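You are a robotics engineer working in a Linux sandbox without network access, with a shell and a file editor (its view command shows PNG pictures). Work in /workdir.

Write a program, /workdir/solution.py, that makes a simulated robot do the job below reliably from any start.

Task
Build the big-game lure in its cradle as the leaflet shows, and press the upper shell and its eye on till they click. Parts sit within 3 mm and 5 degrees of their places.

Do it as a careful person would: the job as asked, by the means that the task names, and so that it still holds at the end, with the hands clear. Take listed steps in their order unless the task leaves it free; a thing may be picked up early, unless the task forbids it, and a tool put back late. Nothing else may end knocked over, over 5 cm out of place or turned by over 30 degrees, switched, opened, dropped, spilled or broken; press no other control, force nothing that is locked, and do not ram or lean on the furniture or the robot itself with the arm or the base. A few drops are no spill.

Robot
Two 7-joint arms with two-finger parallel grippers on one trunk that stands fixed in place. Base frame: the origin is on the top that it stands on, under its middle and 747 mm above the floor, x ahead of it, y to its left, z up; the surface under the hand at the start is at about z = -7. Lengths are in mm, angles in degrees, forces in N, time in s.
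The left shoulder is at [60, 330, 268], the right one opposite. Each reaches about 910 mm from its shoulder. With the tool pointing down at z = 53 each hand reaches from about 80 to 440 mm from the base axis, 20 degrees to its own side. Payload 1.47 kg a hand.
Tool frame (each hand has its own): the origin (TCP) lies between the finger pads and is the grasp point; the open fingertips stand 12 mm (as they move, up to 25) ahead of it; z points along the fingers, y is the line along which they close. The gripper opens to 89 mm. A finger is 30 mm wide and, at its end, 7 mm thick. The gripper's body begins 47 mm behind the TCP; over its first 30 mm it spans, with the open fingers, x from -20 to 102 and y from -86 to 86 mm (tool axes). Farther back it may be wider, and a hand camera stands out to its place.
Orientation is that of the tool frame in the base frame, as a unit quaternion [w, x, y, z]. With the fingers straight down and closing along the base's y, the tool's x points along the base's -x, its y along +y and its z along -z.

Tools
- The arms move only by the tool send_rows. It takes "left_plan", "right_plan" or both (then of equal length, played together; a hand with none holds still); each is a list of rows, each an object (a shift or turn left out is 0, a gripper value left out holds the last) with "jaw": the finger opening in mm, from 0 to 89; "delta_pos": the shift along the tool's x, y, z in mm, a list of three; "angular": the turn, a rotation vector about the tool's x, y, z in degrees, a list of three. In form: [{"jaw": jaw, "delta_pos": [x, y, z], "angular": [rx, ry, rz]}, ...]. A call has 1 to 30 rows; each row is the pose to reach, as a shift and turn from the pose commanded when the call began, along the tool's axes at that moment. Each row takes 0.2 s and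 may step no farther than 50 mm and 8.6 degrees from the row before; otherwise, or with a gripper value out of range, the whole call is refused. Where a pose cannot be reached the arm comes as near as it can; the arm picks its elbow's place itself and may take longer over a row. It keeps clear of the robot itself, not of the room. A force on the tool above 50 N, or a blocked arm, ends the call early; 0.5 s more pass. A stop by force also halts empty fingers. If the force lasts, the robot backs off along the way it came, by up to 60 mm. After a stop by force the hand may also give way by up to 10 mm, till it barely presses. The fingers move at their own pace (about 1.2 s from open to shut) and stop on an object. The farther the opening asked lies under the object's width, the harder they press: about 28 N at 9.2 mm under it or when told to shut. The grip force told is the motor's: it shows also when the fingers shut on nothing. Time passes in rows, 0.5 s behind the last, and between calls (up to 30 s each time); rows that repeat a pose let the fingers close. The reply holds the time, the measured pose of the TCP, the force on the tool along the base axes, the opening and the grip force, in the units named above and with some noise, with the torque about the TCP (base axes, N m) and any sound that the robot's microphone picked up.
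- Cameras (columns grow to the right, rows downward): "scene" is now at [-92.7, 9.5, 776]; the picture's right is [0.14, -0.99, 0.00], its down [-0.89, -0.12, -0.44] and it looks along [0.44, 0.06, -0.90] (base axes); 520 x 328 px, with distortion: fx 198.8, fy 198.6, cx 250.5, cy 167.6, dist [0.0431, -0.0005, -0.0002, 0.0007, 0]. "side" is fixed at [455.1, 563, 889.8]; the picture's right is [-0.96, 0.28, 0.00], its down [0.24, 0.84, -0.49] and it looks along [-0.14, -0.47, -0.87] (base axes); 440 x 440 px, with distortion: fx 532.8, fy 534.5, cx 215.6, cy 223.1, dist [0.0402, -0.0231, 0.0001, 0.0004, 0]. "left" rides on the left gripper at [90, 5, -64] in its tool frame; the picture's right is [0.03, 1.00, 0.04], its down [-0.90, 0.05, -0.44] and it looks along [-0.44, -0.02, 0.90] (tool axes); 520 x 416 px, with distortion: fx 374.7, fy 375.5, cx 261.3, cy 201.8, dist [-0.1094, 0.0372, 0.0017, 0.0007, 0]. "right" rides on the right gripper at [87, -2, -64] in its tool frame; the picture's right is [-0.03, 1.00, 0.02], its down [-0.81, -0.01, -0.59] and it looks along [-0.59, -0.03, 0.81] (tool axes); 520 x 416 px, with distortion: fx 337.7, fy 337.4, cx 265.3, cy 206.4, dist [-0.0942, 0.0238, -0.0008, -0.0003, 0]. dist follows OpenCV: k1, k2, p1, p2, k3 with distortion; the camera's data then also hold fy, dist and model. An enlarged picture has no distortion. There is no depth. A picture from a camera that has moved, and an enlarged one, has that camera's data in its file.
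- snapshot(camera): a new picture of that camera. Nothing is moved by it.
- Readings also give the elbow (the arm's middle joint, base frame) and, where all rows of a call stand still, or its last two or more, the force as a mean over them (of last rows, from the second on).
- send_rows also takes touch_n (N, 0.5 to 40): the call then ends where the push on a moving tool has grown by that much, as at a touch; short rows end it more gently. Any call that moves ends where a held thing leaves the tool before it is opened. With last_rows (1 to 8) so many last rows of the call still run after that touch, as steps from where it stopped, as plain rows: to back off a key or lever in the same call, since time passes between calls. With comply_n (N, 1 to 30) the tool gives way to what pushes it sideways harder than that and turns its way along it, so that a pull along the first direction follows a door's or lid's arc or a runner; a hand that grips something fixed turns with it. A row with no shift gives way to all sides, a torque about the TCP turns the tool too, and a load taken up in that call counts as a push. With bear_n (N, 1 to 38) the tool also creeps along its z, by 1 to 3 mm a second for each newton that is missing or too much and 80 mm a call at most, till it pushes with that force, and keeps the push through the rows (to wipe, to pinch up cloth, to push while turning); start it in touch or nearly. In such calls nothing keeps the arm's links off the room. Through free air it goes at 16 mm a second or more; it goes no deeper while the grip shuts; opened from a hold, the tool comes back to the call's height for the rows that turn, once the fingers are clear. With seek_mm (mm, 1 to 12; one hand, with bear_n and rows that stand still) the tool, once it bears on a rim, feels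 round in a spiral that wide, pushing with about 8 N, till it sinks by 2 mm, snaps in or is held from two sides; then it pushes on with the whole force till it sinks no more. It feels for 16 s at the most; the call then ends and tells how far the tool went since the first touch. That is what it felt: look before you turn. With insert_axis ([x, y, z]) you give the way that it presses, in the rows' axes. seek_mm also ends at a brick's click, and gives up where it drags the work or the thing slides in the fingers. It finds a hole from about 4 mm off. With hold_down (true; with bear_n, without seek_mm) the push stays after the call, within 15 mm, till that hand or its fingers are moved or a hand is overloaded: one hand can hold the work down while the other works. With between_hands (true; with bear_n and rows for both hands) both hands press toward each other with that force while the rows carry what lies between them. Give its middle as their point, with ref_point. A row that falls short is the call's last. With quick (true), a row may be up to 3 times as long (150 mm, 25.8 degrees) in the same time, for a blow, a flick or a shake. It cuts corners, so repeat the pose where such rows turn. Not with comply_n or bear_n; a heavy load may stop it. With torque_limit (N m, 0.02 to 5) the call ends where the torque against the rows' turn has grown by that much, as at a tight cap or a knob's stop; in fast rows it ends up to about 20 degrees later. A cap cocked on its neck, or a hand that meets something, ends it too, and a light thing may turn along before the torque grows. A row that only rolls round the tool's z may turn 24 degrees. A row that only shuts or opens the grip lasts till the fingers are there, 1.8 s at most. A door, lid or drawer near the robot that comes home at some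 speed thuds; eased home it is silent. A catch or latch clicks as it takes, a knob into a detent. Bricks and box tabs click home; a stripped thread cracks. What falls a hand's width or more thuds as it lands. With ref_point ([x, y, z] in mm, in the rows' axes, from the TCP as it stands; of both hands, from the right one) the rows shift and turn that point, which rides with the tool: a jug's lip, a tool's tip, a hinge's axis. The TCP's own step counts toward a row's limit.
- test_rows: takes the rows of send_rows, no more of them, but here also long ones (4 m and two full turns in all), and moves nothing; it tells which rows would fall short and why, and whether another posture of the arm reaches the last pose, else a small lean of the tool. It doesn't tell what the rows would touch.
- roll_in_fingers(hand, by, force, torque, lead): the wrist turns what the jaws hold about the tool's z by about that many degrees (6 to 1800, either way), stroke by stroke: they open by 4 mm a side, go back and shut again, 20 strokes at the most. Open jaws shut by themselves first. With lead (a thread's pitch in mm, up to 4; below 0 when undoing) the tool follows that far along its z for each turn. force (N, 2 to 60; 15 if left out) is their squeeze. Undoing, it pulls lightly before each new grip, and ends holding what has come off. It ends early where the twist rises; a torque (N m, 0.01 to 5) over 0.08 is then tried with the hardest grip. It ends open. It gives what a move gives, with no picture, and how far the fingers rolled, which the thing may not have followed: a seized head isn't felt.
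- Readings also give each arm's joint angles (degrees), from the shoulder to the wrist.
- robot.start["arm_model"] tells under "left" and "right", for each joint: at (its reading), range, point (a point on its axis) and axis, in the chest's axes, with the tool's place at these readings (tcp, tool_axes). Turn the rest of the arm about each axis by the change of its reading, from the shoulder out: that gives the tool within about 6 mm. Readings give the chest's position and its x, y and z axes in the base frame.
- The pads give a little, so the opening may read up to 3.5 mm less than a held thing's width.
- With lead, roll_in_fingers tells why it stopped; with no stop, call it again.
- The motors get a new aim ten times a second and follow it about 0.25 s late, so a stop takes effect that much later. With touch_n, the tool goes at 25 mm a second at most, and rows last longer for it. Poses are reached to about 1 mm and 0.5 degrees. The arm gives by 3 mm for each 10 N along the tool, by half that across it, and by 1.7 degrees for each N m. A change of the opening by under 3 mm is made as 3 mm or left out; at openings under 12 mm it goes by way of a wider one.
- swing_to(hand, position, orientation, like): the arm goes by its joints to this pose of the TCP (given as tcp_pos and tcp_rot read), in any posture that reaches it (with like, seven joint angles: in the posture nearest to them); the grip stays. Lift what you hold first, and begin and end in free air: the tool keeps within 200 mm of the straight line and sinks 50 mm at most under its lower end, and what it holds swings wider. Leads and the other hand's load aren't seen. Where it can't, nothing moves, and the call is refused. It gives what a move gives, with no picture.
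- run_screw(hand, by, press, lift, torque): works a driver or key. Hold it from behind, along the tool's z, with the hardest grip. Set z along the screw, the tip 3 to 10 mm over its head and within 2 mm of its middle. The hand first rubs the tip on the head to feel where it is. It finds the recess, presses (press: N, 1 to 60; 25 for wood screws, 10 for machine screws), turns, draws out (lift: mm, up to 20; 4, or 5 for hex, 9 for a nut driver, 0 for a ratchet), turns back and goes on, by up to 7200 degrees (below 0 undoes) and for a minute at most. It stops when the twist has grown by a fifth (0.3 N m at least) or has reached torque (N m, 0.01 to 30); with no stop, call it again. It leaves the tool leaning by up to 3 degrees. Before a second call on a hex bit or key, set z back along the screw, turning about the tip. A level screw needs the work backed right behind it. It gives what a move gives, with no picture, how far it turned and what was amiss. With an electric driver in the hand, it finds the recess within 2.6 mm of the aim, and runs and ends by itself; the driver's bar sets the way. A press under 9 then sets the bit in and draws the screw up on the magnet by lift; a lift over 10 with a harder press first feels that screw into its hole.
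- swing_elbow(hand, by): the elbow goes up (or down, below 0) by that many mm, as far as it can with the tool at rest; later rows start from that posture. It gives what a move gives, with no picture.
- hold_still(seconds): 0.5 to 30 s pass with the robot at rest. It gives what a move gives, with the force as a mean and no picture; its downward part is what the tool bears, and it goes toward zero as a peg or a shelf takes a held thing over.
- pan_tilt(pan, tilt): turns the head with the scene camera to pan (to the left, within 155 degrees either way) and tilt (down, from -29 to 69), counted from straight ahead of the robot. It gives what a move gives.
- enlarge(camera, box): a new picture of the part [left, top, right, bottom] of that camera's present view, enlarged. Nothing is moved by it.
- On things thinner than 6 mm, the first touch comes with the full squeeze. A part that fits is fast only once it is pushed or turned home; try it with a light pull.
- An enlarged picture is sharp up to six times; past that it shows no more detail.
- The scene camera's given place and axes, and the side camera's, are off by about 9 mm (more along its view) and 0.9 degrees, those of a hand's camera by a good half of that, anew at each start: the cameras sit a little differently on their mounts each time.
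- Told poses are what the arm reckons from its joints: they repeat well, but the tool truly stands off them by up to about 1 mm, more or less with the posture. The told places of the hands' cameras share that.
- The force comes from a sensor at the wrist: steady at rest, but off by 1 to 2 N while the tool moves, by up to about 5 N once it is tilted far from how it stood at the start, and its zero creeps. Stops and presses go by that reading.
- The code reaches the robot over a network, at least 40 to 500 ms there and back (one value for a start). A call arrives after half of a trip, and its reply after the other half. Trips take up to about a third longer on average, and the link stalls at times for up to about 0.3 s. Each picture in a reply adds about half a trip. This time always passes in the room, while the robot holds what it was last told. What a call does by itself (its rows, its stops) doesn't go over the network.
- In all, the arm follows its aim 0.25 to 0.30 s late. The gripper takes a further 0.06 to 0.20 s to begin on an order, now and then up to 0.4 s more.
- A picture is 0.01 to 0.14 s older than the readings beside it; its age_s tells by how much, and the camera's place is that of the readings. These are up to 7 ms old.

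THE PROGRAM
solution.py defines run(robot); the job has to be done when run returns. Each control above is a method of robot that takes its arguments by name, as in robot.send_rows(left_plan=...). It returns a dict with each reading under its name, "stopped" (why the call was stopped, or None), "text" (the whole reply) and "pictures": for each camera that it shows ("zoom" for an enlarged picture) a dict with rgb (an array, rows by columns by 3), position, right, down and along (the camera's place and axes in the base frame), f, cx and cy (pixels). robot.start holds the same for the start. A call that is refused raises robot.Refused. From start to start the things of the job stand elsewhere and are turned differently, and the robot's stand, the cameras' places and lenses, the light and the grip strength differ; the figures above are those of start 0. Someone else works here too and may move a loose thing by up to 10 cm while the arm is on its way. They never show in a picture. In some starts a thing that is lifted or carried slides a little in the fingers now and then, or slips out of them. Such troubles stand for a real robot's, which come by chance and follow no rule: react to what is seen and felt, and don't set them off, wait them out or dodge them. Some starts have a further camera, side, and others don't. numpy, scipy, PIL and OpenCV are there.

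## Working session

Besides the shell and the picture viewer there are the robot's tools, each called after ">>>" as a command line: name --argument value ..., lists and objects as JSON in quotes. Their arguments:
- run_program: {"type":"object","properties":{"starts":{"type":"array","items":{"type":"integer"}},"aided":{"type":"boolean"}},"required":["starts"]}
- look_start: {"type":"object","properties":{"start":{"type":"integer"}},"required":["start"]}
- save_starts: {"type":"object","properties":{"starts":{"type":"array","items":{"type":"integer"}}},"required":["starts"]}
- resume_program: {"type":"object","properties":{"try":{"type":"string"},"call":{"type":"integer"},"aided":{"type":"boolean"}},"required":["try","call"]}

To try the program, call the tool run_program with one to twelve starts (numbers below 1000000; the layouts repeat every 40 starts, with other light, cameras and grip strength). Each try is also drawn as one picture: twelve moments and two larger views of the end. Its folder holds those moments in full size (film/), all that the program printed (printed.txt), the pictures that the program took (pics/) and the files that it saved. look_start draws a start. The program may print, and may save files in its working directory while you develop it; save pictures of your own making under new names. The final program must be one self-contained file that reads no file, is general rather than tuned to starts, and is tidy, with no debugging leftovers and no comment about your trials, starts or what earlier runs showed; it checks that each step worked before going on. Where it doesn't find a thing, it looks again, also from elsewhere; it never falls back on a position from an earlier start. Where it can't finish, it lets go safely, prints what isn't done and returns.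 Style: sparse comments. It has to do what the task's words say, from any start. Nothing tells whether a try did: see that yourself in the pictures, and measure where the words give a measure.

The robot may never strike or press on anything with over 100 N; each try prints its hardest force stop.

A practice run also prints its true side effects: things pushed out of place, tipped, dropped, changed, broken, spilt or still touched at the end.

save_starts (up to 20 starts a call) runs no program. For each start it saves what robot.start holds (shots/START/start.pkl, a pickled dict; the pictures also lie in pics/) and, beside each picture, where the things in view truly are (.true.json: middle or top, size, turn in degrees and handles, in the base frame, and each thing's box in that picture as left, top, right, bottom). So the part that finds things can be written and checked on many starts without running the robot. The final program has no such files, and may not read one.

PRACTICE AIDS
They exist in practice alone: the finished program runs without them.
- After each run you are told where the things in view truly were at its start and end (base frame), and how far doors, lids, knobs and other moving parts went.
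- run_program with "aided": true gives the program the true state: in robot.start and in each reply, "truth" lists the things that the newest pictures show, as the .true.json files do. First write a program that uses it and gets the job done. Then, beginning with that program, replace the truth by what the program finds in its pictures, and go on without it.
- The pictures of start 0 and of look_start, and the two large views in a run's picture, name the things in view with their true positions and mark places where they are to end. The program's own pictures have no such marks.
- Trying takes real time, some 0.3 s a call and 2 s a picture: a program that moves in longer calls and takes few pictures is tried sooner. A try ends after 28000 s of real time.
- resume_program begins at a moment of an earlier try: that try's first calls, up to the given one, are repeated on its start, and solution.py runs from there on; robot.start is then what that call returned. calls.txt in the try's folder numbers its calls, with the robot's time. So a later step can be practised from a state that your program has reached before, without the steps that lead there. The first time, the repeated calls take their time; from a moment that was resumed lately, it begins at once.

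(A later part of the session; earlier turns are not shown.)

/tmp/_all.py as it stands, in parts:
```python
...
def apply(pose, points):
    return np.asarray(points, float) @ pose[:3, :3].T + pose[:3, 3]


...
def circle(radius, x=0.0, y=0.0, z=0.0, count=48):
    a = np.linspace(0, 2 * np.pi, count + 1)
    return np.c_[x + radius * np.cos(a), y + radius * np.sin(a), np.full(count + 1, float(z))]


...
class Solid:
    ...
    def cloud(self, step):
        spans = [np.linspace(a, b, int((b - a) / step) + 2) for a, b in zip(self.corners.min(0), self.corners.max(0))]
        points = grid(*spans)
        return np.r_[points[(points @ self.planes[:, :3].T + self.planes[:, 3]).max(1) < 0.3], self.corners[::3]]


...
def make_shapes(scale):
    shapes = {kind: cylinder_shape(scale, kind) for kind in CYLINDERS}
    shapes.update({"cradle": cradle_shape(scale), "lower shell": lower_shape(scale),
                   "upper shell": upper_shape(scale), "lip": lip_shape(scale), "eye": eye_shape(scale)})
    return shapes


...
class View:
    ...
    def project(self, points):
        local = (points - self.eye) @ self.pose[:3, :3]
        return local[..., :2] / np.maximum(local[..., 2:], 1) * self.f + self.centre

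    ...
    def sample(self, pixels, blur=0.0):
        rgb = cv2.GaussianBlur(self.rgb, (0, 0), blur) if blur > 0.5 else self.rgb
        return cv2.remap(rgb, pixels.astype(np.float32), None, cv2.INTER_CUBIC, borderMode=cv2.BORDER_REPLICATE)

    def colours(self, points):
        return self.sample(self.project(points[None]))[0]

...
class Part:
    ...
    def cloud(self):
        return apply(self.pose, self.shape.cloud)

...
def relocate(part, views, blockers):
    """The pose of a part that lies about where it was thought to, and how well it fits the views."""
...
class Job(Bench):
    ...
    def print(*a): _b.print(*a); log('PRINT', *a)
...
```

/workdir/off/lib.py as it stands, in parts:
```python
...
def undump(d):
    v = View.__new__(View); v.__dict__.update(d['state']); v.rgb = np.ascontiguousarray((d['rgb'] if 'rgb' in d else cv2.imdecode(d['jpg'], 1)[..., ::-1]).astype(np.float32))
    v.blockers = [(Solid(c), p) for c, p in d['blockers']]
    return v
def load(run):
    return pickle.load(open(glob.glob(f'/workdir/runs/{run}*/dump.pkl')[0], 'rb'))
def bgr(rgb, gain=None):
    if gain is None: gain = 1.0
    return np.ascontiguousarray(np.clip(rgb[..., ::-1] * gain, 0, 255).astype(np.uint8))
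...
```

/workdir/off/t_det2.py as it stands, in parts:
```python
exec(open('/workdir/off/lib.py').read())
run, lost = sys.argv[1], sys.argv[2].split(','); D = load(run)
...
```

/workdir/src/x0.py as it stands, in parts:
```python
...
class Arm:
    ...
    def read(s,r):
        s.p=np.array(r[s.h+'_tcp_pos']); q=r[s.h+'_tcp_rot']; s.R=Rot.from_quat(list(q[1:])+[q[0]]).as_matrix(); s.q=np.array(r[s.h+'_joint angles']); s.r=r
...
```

View /workdir/v/show.png

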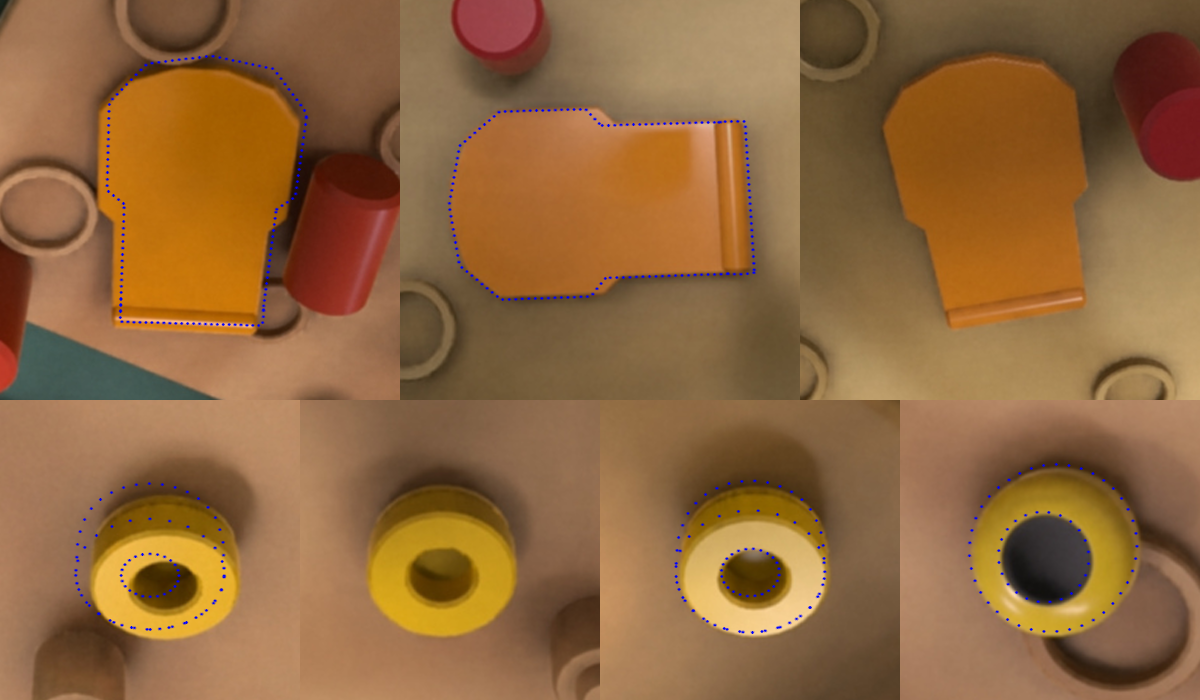

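```bash
cd /workdir; cat > /tmp/v.py <<'EOF'
exec(open('/workdir/off/lib.py').read())
ims = []
for run, i in (('016_start4', 20), ('016_start4', 21), ('016_start7', 22), ('016_start7', 21)):
    d = load(run)[i]; v = undump(d); kind, pose = d['parts'][0]; s = d['scale']; sh = make_shapes(s)[kind]
    pose, share = relocate(Part(kind, sh, pose), [v], ())
    xs, zs = np.arange(-6, 58, 0.1), np.arange(-20, 20, 0.1)
    y = 1.38 * np.sign(pose[2, 1])
    pts = np.stack(np.meshgrid(xs, [y], zs, indexing='ij'), -1)[:, 0].transpose(1, 0, 2) * s
    im = bgr(v.sample(v.project(apply(pose, pts))))
    prof = [(-2.65, 0), (-2.65, 13.6), (24.6, 13.6), (27.4, 16.7), (43.45, 16.7), (50.9, 10.6), (52.8, 0)]
    for sg in (1, -1):
        for x, z in prof: cv2.circle(im, (int((x + 6) * 10), int((sg * z + 20) * 10)), 2, (255, 0, 0), -1)
    for x in range(0, 55, 5): cv2.line(im, ((x + 6) * 10, 0), ((x + 6) * 10, 12), (0, 0, 0))
    cv2.putText(im, '%.2f' % share, (200, 200), 0, 0.6, (0, 0, 0)); ims.append(im)
cv2.imwrite('v/show.png', np.vstack([np.hstack(ims[:2]), np.hstack(ims[2:])]))
COL = {}
for run in sorted(glob.glob('runs/01[5679]*')):
    try: D = pickle.load(open(run + '/dump.pkl', 'rb'))
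    except Exception: continue
    sh = None; prev = None
    for d in D:
        if d['tag'] == 'examine' and prev == 'examine' and 'shell' not in d['parts'][0][0]:
            sh = sh or make_shapes(d['scale']); kind, pose = d['parts'][0]; v = undump(d)
            COL.setdefault(kind, []).append(np.median(v.colours(apply(pose, sh[kind].solids[0].cloud(3))), axis=0))
        prev = d['tag']
for k, c in COL.items():
    r, g, b = (np.array(c) + 3).T; q = [0, 5, 50, 95, 100]
    print(k, len(c), 'g/r', np.percentile(g / r, q), 'b/g', np.percentile(b / g, q), 'g', np.percentile(g, q).round())
EOF
python3 /tmp/v.py
```

```text
weight 51 g/r [0.52 0.58 0.67 1.05 1.13] b/g [0.06 0.1  0.3  0.5  0.52] g [ 58.  62.  78. 117. 119.]
rattle 42 g/r [0.24 0.27 0.35 0.42 0.43] b/g [0.24 0.43 0.61 1.14 1.32] g [31. 35. 45. 62. 68.]
hanger 54 g/r [0.8  0.82 0.92 1.04 1.2 ] b/g [0.61 0.65 0.77 0.92 0.94] g [29. 33. 40. 50. 61.]
lip 23 g/r [0.5  0.55 0.64 0.7  0.72] b/g [0.05 0.15 0.39 0.52 0.62] g [ 75.  86. 100. 129. 135.]
eye 24 g/r [0.69 0.71 0.77 0.85 0.92] b/g [0.09 0.16 0.3  0.66 0.67] g [ 97. 101. 120. 142. 144.]
```

View /workdir/v/show.png

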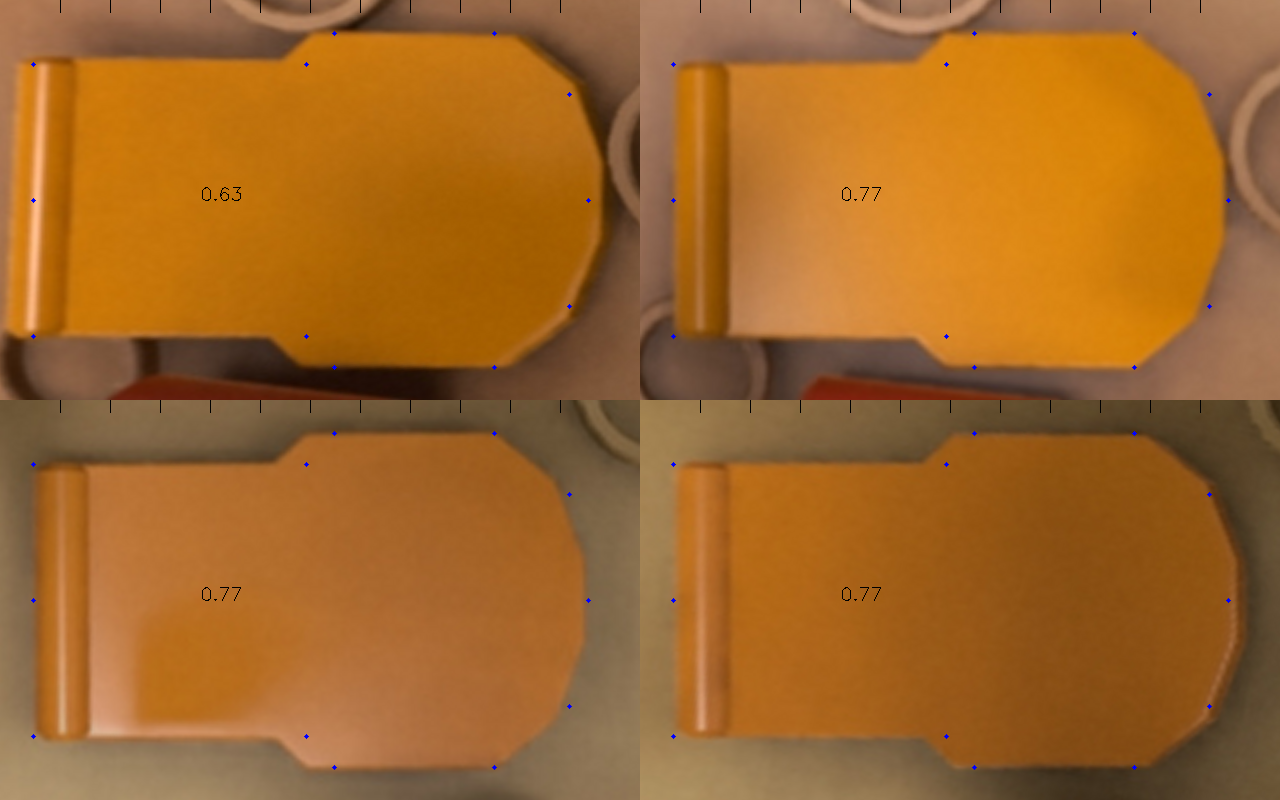

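```bash
cd /workdir && ls && wc -l src/*.py solution.py && cat build.sh
```

```text
bak
build.sh
mont.py
off
pics
runs
shots
solution.py
src
start0
sub.py
tab.py
tab2.py
v
   319 src/a_geo.py
   423 src/b_vision.py
   206 src/c_arm.py
    99 src/d_1room.py
   108 src/d_2grips.py
   337 src/d_3job.py
   446 src/d_4job.py
    46 src/dev.py
    26 src/e1.py
    57 src/e2.py
    26 src/e3.py
    64 src/x0.py
    24 src/x1.py
    20 src/x2.py
  1984 solution.py
  4185 total
#!/bin/bash
cd /workdir; cat src/a_geo.py src/b_vision.py src/c_arm.py src/d_*.py "$@" > solution.py; python3 -c "import ast;ast.parse(open('solution.py').read())"
```

```bash
cd /workdir && cat src/a_geo.py
```

```text
"""Builds the big-game lure in its cradle. Lengths in mm, angles in degrees, poses as 4x4 matrices."""
from collections import namedtuple
from contextlib import suppress
from itertools import cycle, islice, product

import cv2
import numpy as np
from scipy.interpolate import CubicSpline
from scipy.spatial import ConvexHull, KDTree
from scipy.spatial.transform import Rotation

UP = np.array([0.0, 0.0, 1.0])
NOTHING = np.zeros((0, 3))


# ---------------------------------------------------------------- poses

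def shift(x=0.0, y=0.0, z=0.0):
    pose = np.eye(4)
    pose[:3, 3] = x, y, z
    return pose


def turn(x=0.0, y=0.0, z=0.0):
    pose = np.eye(4)
    pose[:3, :3] = cv2.Rodrigues(np.radians([x, y, z]))[0]
    return pose


def inv(pose):
    return np.linalg.inv(pose)


def apply(pose, points):
    return np.asarray(points, float) @ pose[:3, :3].T + pose[:3, 3]


def norm(v):
    return np.linalg.norm(v, axis=-1)


def unit(v):
    return v / (norm(v)[..., None] + 1e-12)


def wrap(angle):
    return (angle + 180) % 360 - 180


def heading(v):
    return np.degrees(np.arctan2(v[..., 1], v[..., 0]))


def angle_between(a, b):
    return np.degrees(np.arccos(np.clip((unit(a) * unit(b)).sum(-1), -1, 1)))


def rotvec(pose):
    return Rotation.from_matrix(pose[:3, :3]).as_rotvec(degrees=True)


def nudged(pose, twist, pivot):
    """The pose turned by twist[3:] about the pivot and shifted by twist[:3]."""
    return shift(*(pivot + twist[:3])) @ turn(*twist[3:]) @ shift(*-pivot) @ pose


def round_about(pose, step=10):
    return [pose @ turn(z=yaw) for yaw in range(0, 360, step)]


def levelled(pose):
    return shift(*pose[:3, 3]) @ turn(z=heading(pose[:3, 0]))


def facing_down(yaw, lean=0.0):
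    """Tool orientation with the camera on the side of yaw; a positive lean raises the camera."""
    return turn(z=yaw) @ turn(x=180) @ turn(y=lean)


# ---------------------------------------------------------------- shapes, at nominal size

SHELL_HEIGHT = 17.0
SHELL_FLOOR = -14.1
CRADLE_HEIGHT = 20.0
CRADLE_TOP = np.array([(-135, -71), (135, 54)])
BOARD_HEIGHT = 9.0
STUD = (80.0, 3.0)
# x, half width and wall thickness along the lure's outline
OUTLINE = [(105, 0, 3.1), (103.7, 4.85, 3.0), (98.9, 10.1, 2.85), (89.5, 15.8, 2.85), (73.9, 21.55, 3.0),
           (53.2, 25.97, 3.15), (28.6, 27.75, 3.15), (-1, 27.15, 3.1), (-35.4, 23.8, 2.85),
           (-69.9, 17.86, 2.45), (-91.5, 13.3, 2.45), (-100.7, 9.7, 2.85), (-104.1, 5.3, 3.2), (-105, 0, 3.2)]
# height and inset of a shell's wall
DOME = [(0, 0), (6, 0.03), (10, 0.34), (13, 0.96), (15, 2.6), (16.4, 4.2), (17, 6.4)]
# radius, length, chamfer
CYLINDERS = {"weight": (6.5, 26.0, 1.0), "rattle": (8.0, 26.0, 1.2), "hanger": (5.5, 23.5, 1.0)}
# kind, x, y and yaw of the sockets, in the leaflet's order
SOCKETS = [("weight", -50, -7, 0), ("weight", -26, -10.5, 0), ("weight", -2, -12.5, 0),
           ("rattle", 14, 12.5, 0), ("rattle", 44, 10, 0),
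           ("hanger", 91, 0, 0), ("hanger", 28, -13.8, -90), ("hanger", -91, 0, 180)]
LIP_SLOT = shift(70.06, -13.15) @ turn(z=-50.2)
ROUND = ("weight", "rattle", "eye")
BRIGHT, DARK = 1, -1


def circle(radius, x=0.0, y=0.0, z=0.0, count=48):
    a = np.linspace(0, 2 * np.pi, count + 1)
    return np.c_[x + radius * np.cos(a), y + radius * np.sin(a), np.full(count + 1, float(z))]


def lathe(profile, x=0.0, y=0.0, count=48):
    return np.concatenate([circle(radius, x, y, z, count)[1:] for radius, z in profile])


def grid(xs, ys, zs):
    return np.array(list(product(xs, ys, zs)), float)


def polyline(corners, pieces=4):
    corners = np.array(corners, float)
    at = np.linspace(0, len(corners) - 1, pieces * (len(corners) - 1) + 1)
    return np.column_stack([np.interp(at, range(len(corners)), column) for column in corners.T])


def mark(line, half_width=0.0, tone=0, normal=UP):
    """Rows of point, tangent, surface normal (zero for a wire), half width (zero for an edge) and tone."""
    rows = np.zeros((len(line) - 1, 11))
    rows[:, :3], rows[:, 3:6] = (line[1:] + line[:-1]) / 2, unit(line[1:] - line[:-1])
    rows[:, 6:9], rows[:, 9], rows[:, 10] = normal, half_width, tone
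    return rows


def ring_mark(radius, x, y, z, count=24, **style):
    return mark(circle(radius / np.cos(np.pi / count), x, y, z, count), **style)


def outline(inset=0.0, z=0.0, count=160):
    """The lure's closed outline and the wall's thickness along it."""
    half = np.array(OUTLINE, float)
    knots = np.r_[half, half[-2::-1] * [1, -1, 1]]
    along = np.r_[0, np.cumsum(norm(np.diff(knots[:, :2], axis=0)))]
    curve = CubicSpline(along, knots, bc_type="periodic")(np.linspace(0, along[-1], count + 1))
    return np.c_[curve[:, :2] * [1 - inset / 100, 1 - inset / 28], np.full(count + 1, float(z))], curve[:, 2]


class Solid:
    """A convex body."""

    def __init__(self, corners):
        self.corners = corners
        self.planes = np.unique(ConvexHull(corners).equations.round(5), axis=0)

    def blocks(self, eye, points, grow):
        """Whether the body, grown a little, lies between the eye and each point."""
        rate = (points - eye) @ self.planes[:, :3].T + 1e-9
        crossing = (grow - self.planes[:, :3] @ eye - self.planes[:, 3]) / rate
        return np.where(rate < 0, crossing, 0).max(1) < np.where(rate > 0, crossing, 1).min(1)

    def drape(self, line):
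        top = self.planes[self.planes[:, 2] > 0.05]
        return np.c_[line, (-(line @ top[:, :2].T + top[:, 3]) / top[:, 2]).min(1)]

    def cloud(self, step):
        spans = [np.linspace(a, b, int((b - a) / step) + 2) for a, b in zip(self.corners.min(0), self.corners.max(0))]
        points = grid(*spans)
        return np.r_[points[(points @ self.planes[:, :3].T + self.planes[:, 3]).max(1) < 0.3], self.corners[::3]]


class Shape:
    """What a part looks like: the outlines of its convex solids and the marks on it."""

    def __init__(self, scale, solids, marks, hollow=False):
        self.solids = [Solid(scale * corners) for corners in solids]
        self.marks = np.concatenate(marks)
        self.marks[:, [0, 1, 2, 9]] *= scale
        self.wire = self.marks[norm(self.marks[:, 6:9]) == 0]
        self.hollow = hollow
        points = np.concatenate([solid.corners for solid in self.solids])
        self.centre = (points.min(0) + points.max(0)) / 2
        points = np.r_[points, self.marks[:, :3]]
        self.radius = norm(points - self.centre).max()
        self.large = self.radius > 60
        self.step = 3.0 if self.large else 1.2
        self.cloud = np.concatenate([solid.cloud(self.step + 2) for solid in self.solids] + [self.marks[::2, :3]])

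    def outline_marks(self, solid, pixels, eye):
        hull = solid.corners[cv2.convexHull(pixels.astype(np.float32), returnPoints=False).ravel()]
        sides = np.roll(hull, -1, axis=0) - hull
        along = np.r_[0, np.cumsum(norm(np.cross(sides, unit(hull - eye))))]
        at = np.interp(np.arange(0.1, along[-1], self.step), along, range(len(along)))
        side = at.astype(int)
        rows = np.zeros((len(at), 11))
        rows[:, :3], rows[:, 3:6] = hull[side] + (at - side)[:, None] * sides[side], unit(sides[side])
        for other in self.solids:
            if other is not solid:
                rows = rows[~other.blocks(eye, 2 * rows[:, :3] - eye, -0.05)]
        return rows

    def seen_marks(self, pose, view):
        """The marks and outlines that show in the view, in the part's frame."""
        eye = apply(inv(pose), view.eye)
        rows = self.marks.copy()
        sight = unit(eye - rows[:, :3])
        wire = norm(rows[:, 6:9]) == 0
        rows[wire, 6:9] = sight[wire]
        rows = rows[(rows[:, 6:9] * sight).sum(1) > 0.15]
        if not self.hollow:
            for solid in self.solids:
                rows = rows[~solid.blocks(eye, rows[:, :3], -0.1)]
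            rows = np.concatenate([rows] + [self.outline_marks(solid, view.project(apply(pose, solid.corners)), eye)
                                            for solid in self.solids])
        return rows


def cradle_shape(scale):
    spots = [(x, side * y) for x, y in ((99.7, 15.3), (-102.6, 14.35)) for side in (-1, 1)]
    pegs = [lathe([(4, 0), (4, 7.3), (1.8, 11.3)], x, y, 24) for x, y in spots]
    return Shape(scale, pegs, [mark(outline(-1.95)[0], 0.7, DARK), ring_mark(6, *STUD, 0)])


def lower_shape(scale):
    edge, wall = outline()
    middle = edge + np.cross(UP, unit(np.gradient(edge, axis=0))) * wall[:, None] / 2
    marks = [mark(middle, (wall[1:] + wall[:-1]) / 4, BRIGHT)]
    for kind, x, y, _ in SOCKETS:
        top = -5.4 if kind == "hanger" else -3.4
        marks.append(ring_mark(CYLINDERS[kind][0] + 1.25, x, y, top, half_width=0.78, tone=BRIGHT))
    for rib in ([(-4, 2.78, -3), (4, 2.78, -3)], [(-4, -2.78, -3), (4, -2.78, -3)], [(-13, -3, -3), (-13, 3, -3)]):
        marks.append(mark(apply(LIP_SLOT, polyline(rib)), 0.82, BRIGHT))
    marks += [ring_mark(1.2, x, y, 8.15, 6) for x, y in ((-71, 2), (69, 8))]
    return Shape(scale, [np.concatenate([outline(inset, -z, 60)[0] for z, inset in DOME])], marks, hollow=True)


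def upper_shape(scale):
    dome = Solid(np.concatenate([outline(inset, z, 120)[0] for z, inset in DOME]))
    lines = [([(56.73, 16.8), (53.54, 2.86), (56.72, -11.23), (62, -18.6)], 0.6),
             ([(60.86, -6.75), (63.1, -14.68), (67, -18.2)], 1.25), ([(88.07, -5.47), (96.63, -3.77)], 0.6)]
    for k in range(-6, 6):
        stripe = np.array([(-0.2, 6.88 if k % 2 else 4.06), (-3.11, 13.53), (1.39, 20.68)]) + [9.59 * k, 0]
        lines.append((stripe if k > -4 else stripe[:2], 1.2))
    marks = [mark(dome.drape(polyline(line)), half_width, DARK) for line, half_width in lines]
    return Shape(scale, [dome.corners], marks + [ring_mark(2.05, *STUD, 20.9, 12)])


def cylinder_shape(scale, kind):
    radius, length, chamfer = CYLINDERS[kind]
    face = radius - chamfer
    marks = [ring_mark(face, 0, 0, length), ring_mark(face, 0, 0, 0, normal=-UP),
             ring_mark(radius, 0, 0, length - chamfer), ring_mark(radius, 0, 0, chamfer, normal=-UP)]
    if kind == "hanger":
        marks += [ring_mark(4.15, 20.6, 0, length / 2, half_width=0.9, normal=0),
                  mark(polyline([(6, 0, length / 2), (15, 0, length / 2)], 10), 0.9, normal=0)]
    return Shape(scale, [lathe([(face, 0), (radius, chamfer), (radius, length - chamfer), (face, length)])], marks)


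def lip_shape(scale):
    profile = [(24.6, 13.6), (27.4, 16.7), (43.45, 16.7), (50.9, 10.6), (52.8, 0)]
    blade = np.concatenate([grid([x], (-1.38, 1.38), (-z, z)) for x, z in profile])
    neck = grid((0, 25.5), (-1.38, 1.38), (-13.6, 13.6))
    marks = []
    for side in (-1, 1):
        marks.append(ring_mark(2.65, 0, 0, 13.6 * side, 16, normal=side * UP)[2:-2])
        for y in (-1.38, 1.38):
            for start, end, z in ((3, 24, 13.6 * side), (28, 43, 16.7 * side)):
                marks.append(mark(polyline([(start, y, z), (end, y, z)], 8), normal=side * UP))
    return Shape(scale, [blade, neck, lathe([(2.65, -13.6), (2.65, 13.6)], count=24)], marks)


def eye_shape(scale):
    body = lathe([(7.2, 0), (7.2, 3.95), (6.9, 5.65), (5.6, 7.0), (3.95, 7.4)])
    return Shape(scale, [body], [ring_mark(3.95, 0, 0, 7.4)] + [ring_mark(r, 0, 0, 0, normal=-UP) for r in (2.8, 7.2)])


def make_shapes(scale):
    shapes = {kind: cylinder_shape(scale, kind) for kind in CYLINDERS}
    shapes.update({"cradle": cradle_shape(scale), "lower shell": lower_shape(scale),
                   "upper shell": upper_shape(scale), "lip": lip_shape(scale), "eye": eye_shape(scale)})
    return shapes


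def tip_reach(opening):
    """How far the fingertips stand ahead of the TCP."""
    return np.sqrt(55 ** 2 - (opening / 2 - 9) ** 2) - 30


def finger_boxes(opening):
    """Spans in x, y and z of the fingers, in the tool frame."""
    tip, pad = tip_reach(opening), opening / 2
    boxes = []
    for side in (-1, 1):
        boxes += [[(-15.5, 15.5), sorted((side * pad, side * (pad + 7))), (tip - 42, tip)],
                  [(-9, 9), sorted((side * pad, side * (pad + 13))), (tip - 42, tip - 8)],
                  [(-15.5, 15.5), sorted((side * (pad + 2), side * (pad + 42))), (-60, tip - 40)]]
    return boxes


def hand_boxes(opening):
    body = [[(-38, 38), (-58, 58), (-150, -45)], [(-62, -30), (-18, 18), (-116, -72)],
            [(30, 114), (-24, 24), (-125, -56)], [(-60, 60), (-60, 60), (-300, -150)]]
    return np.array(finger_boxes(opening) + body, float)


HAND_BOXES = hand_boxes(30)
HAND_CORNERS = np.concatenate([grid(*box) for box in [*hand_boxes(89), *finger_boxes(18)]])


def tool_yaw(pose):
    return heading(pose[:3, 1]) + 90


def lowest(pose, load=NOTHING):
    return apply(pose, np.r_[HAND_CORNERS, load])[:, 2].min()


def hand_gap(pose, opening, points):
    """How far the hand at this pose stays from the points."""
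    local = apply(inv(pose), points)
    local = local[(np.abs(local - [26, 0, -132]) < [98, max(70, opening / 2 + 52), 168]).all(1), None]
    boxes = hand_boxes(opening)
    return np.maximum(boxes[..., 0] - local, local - boxes[..., 1]).max(2).min(initial=10.0)
```

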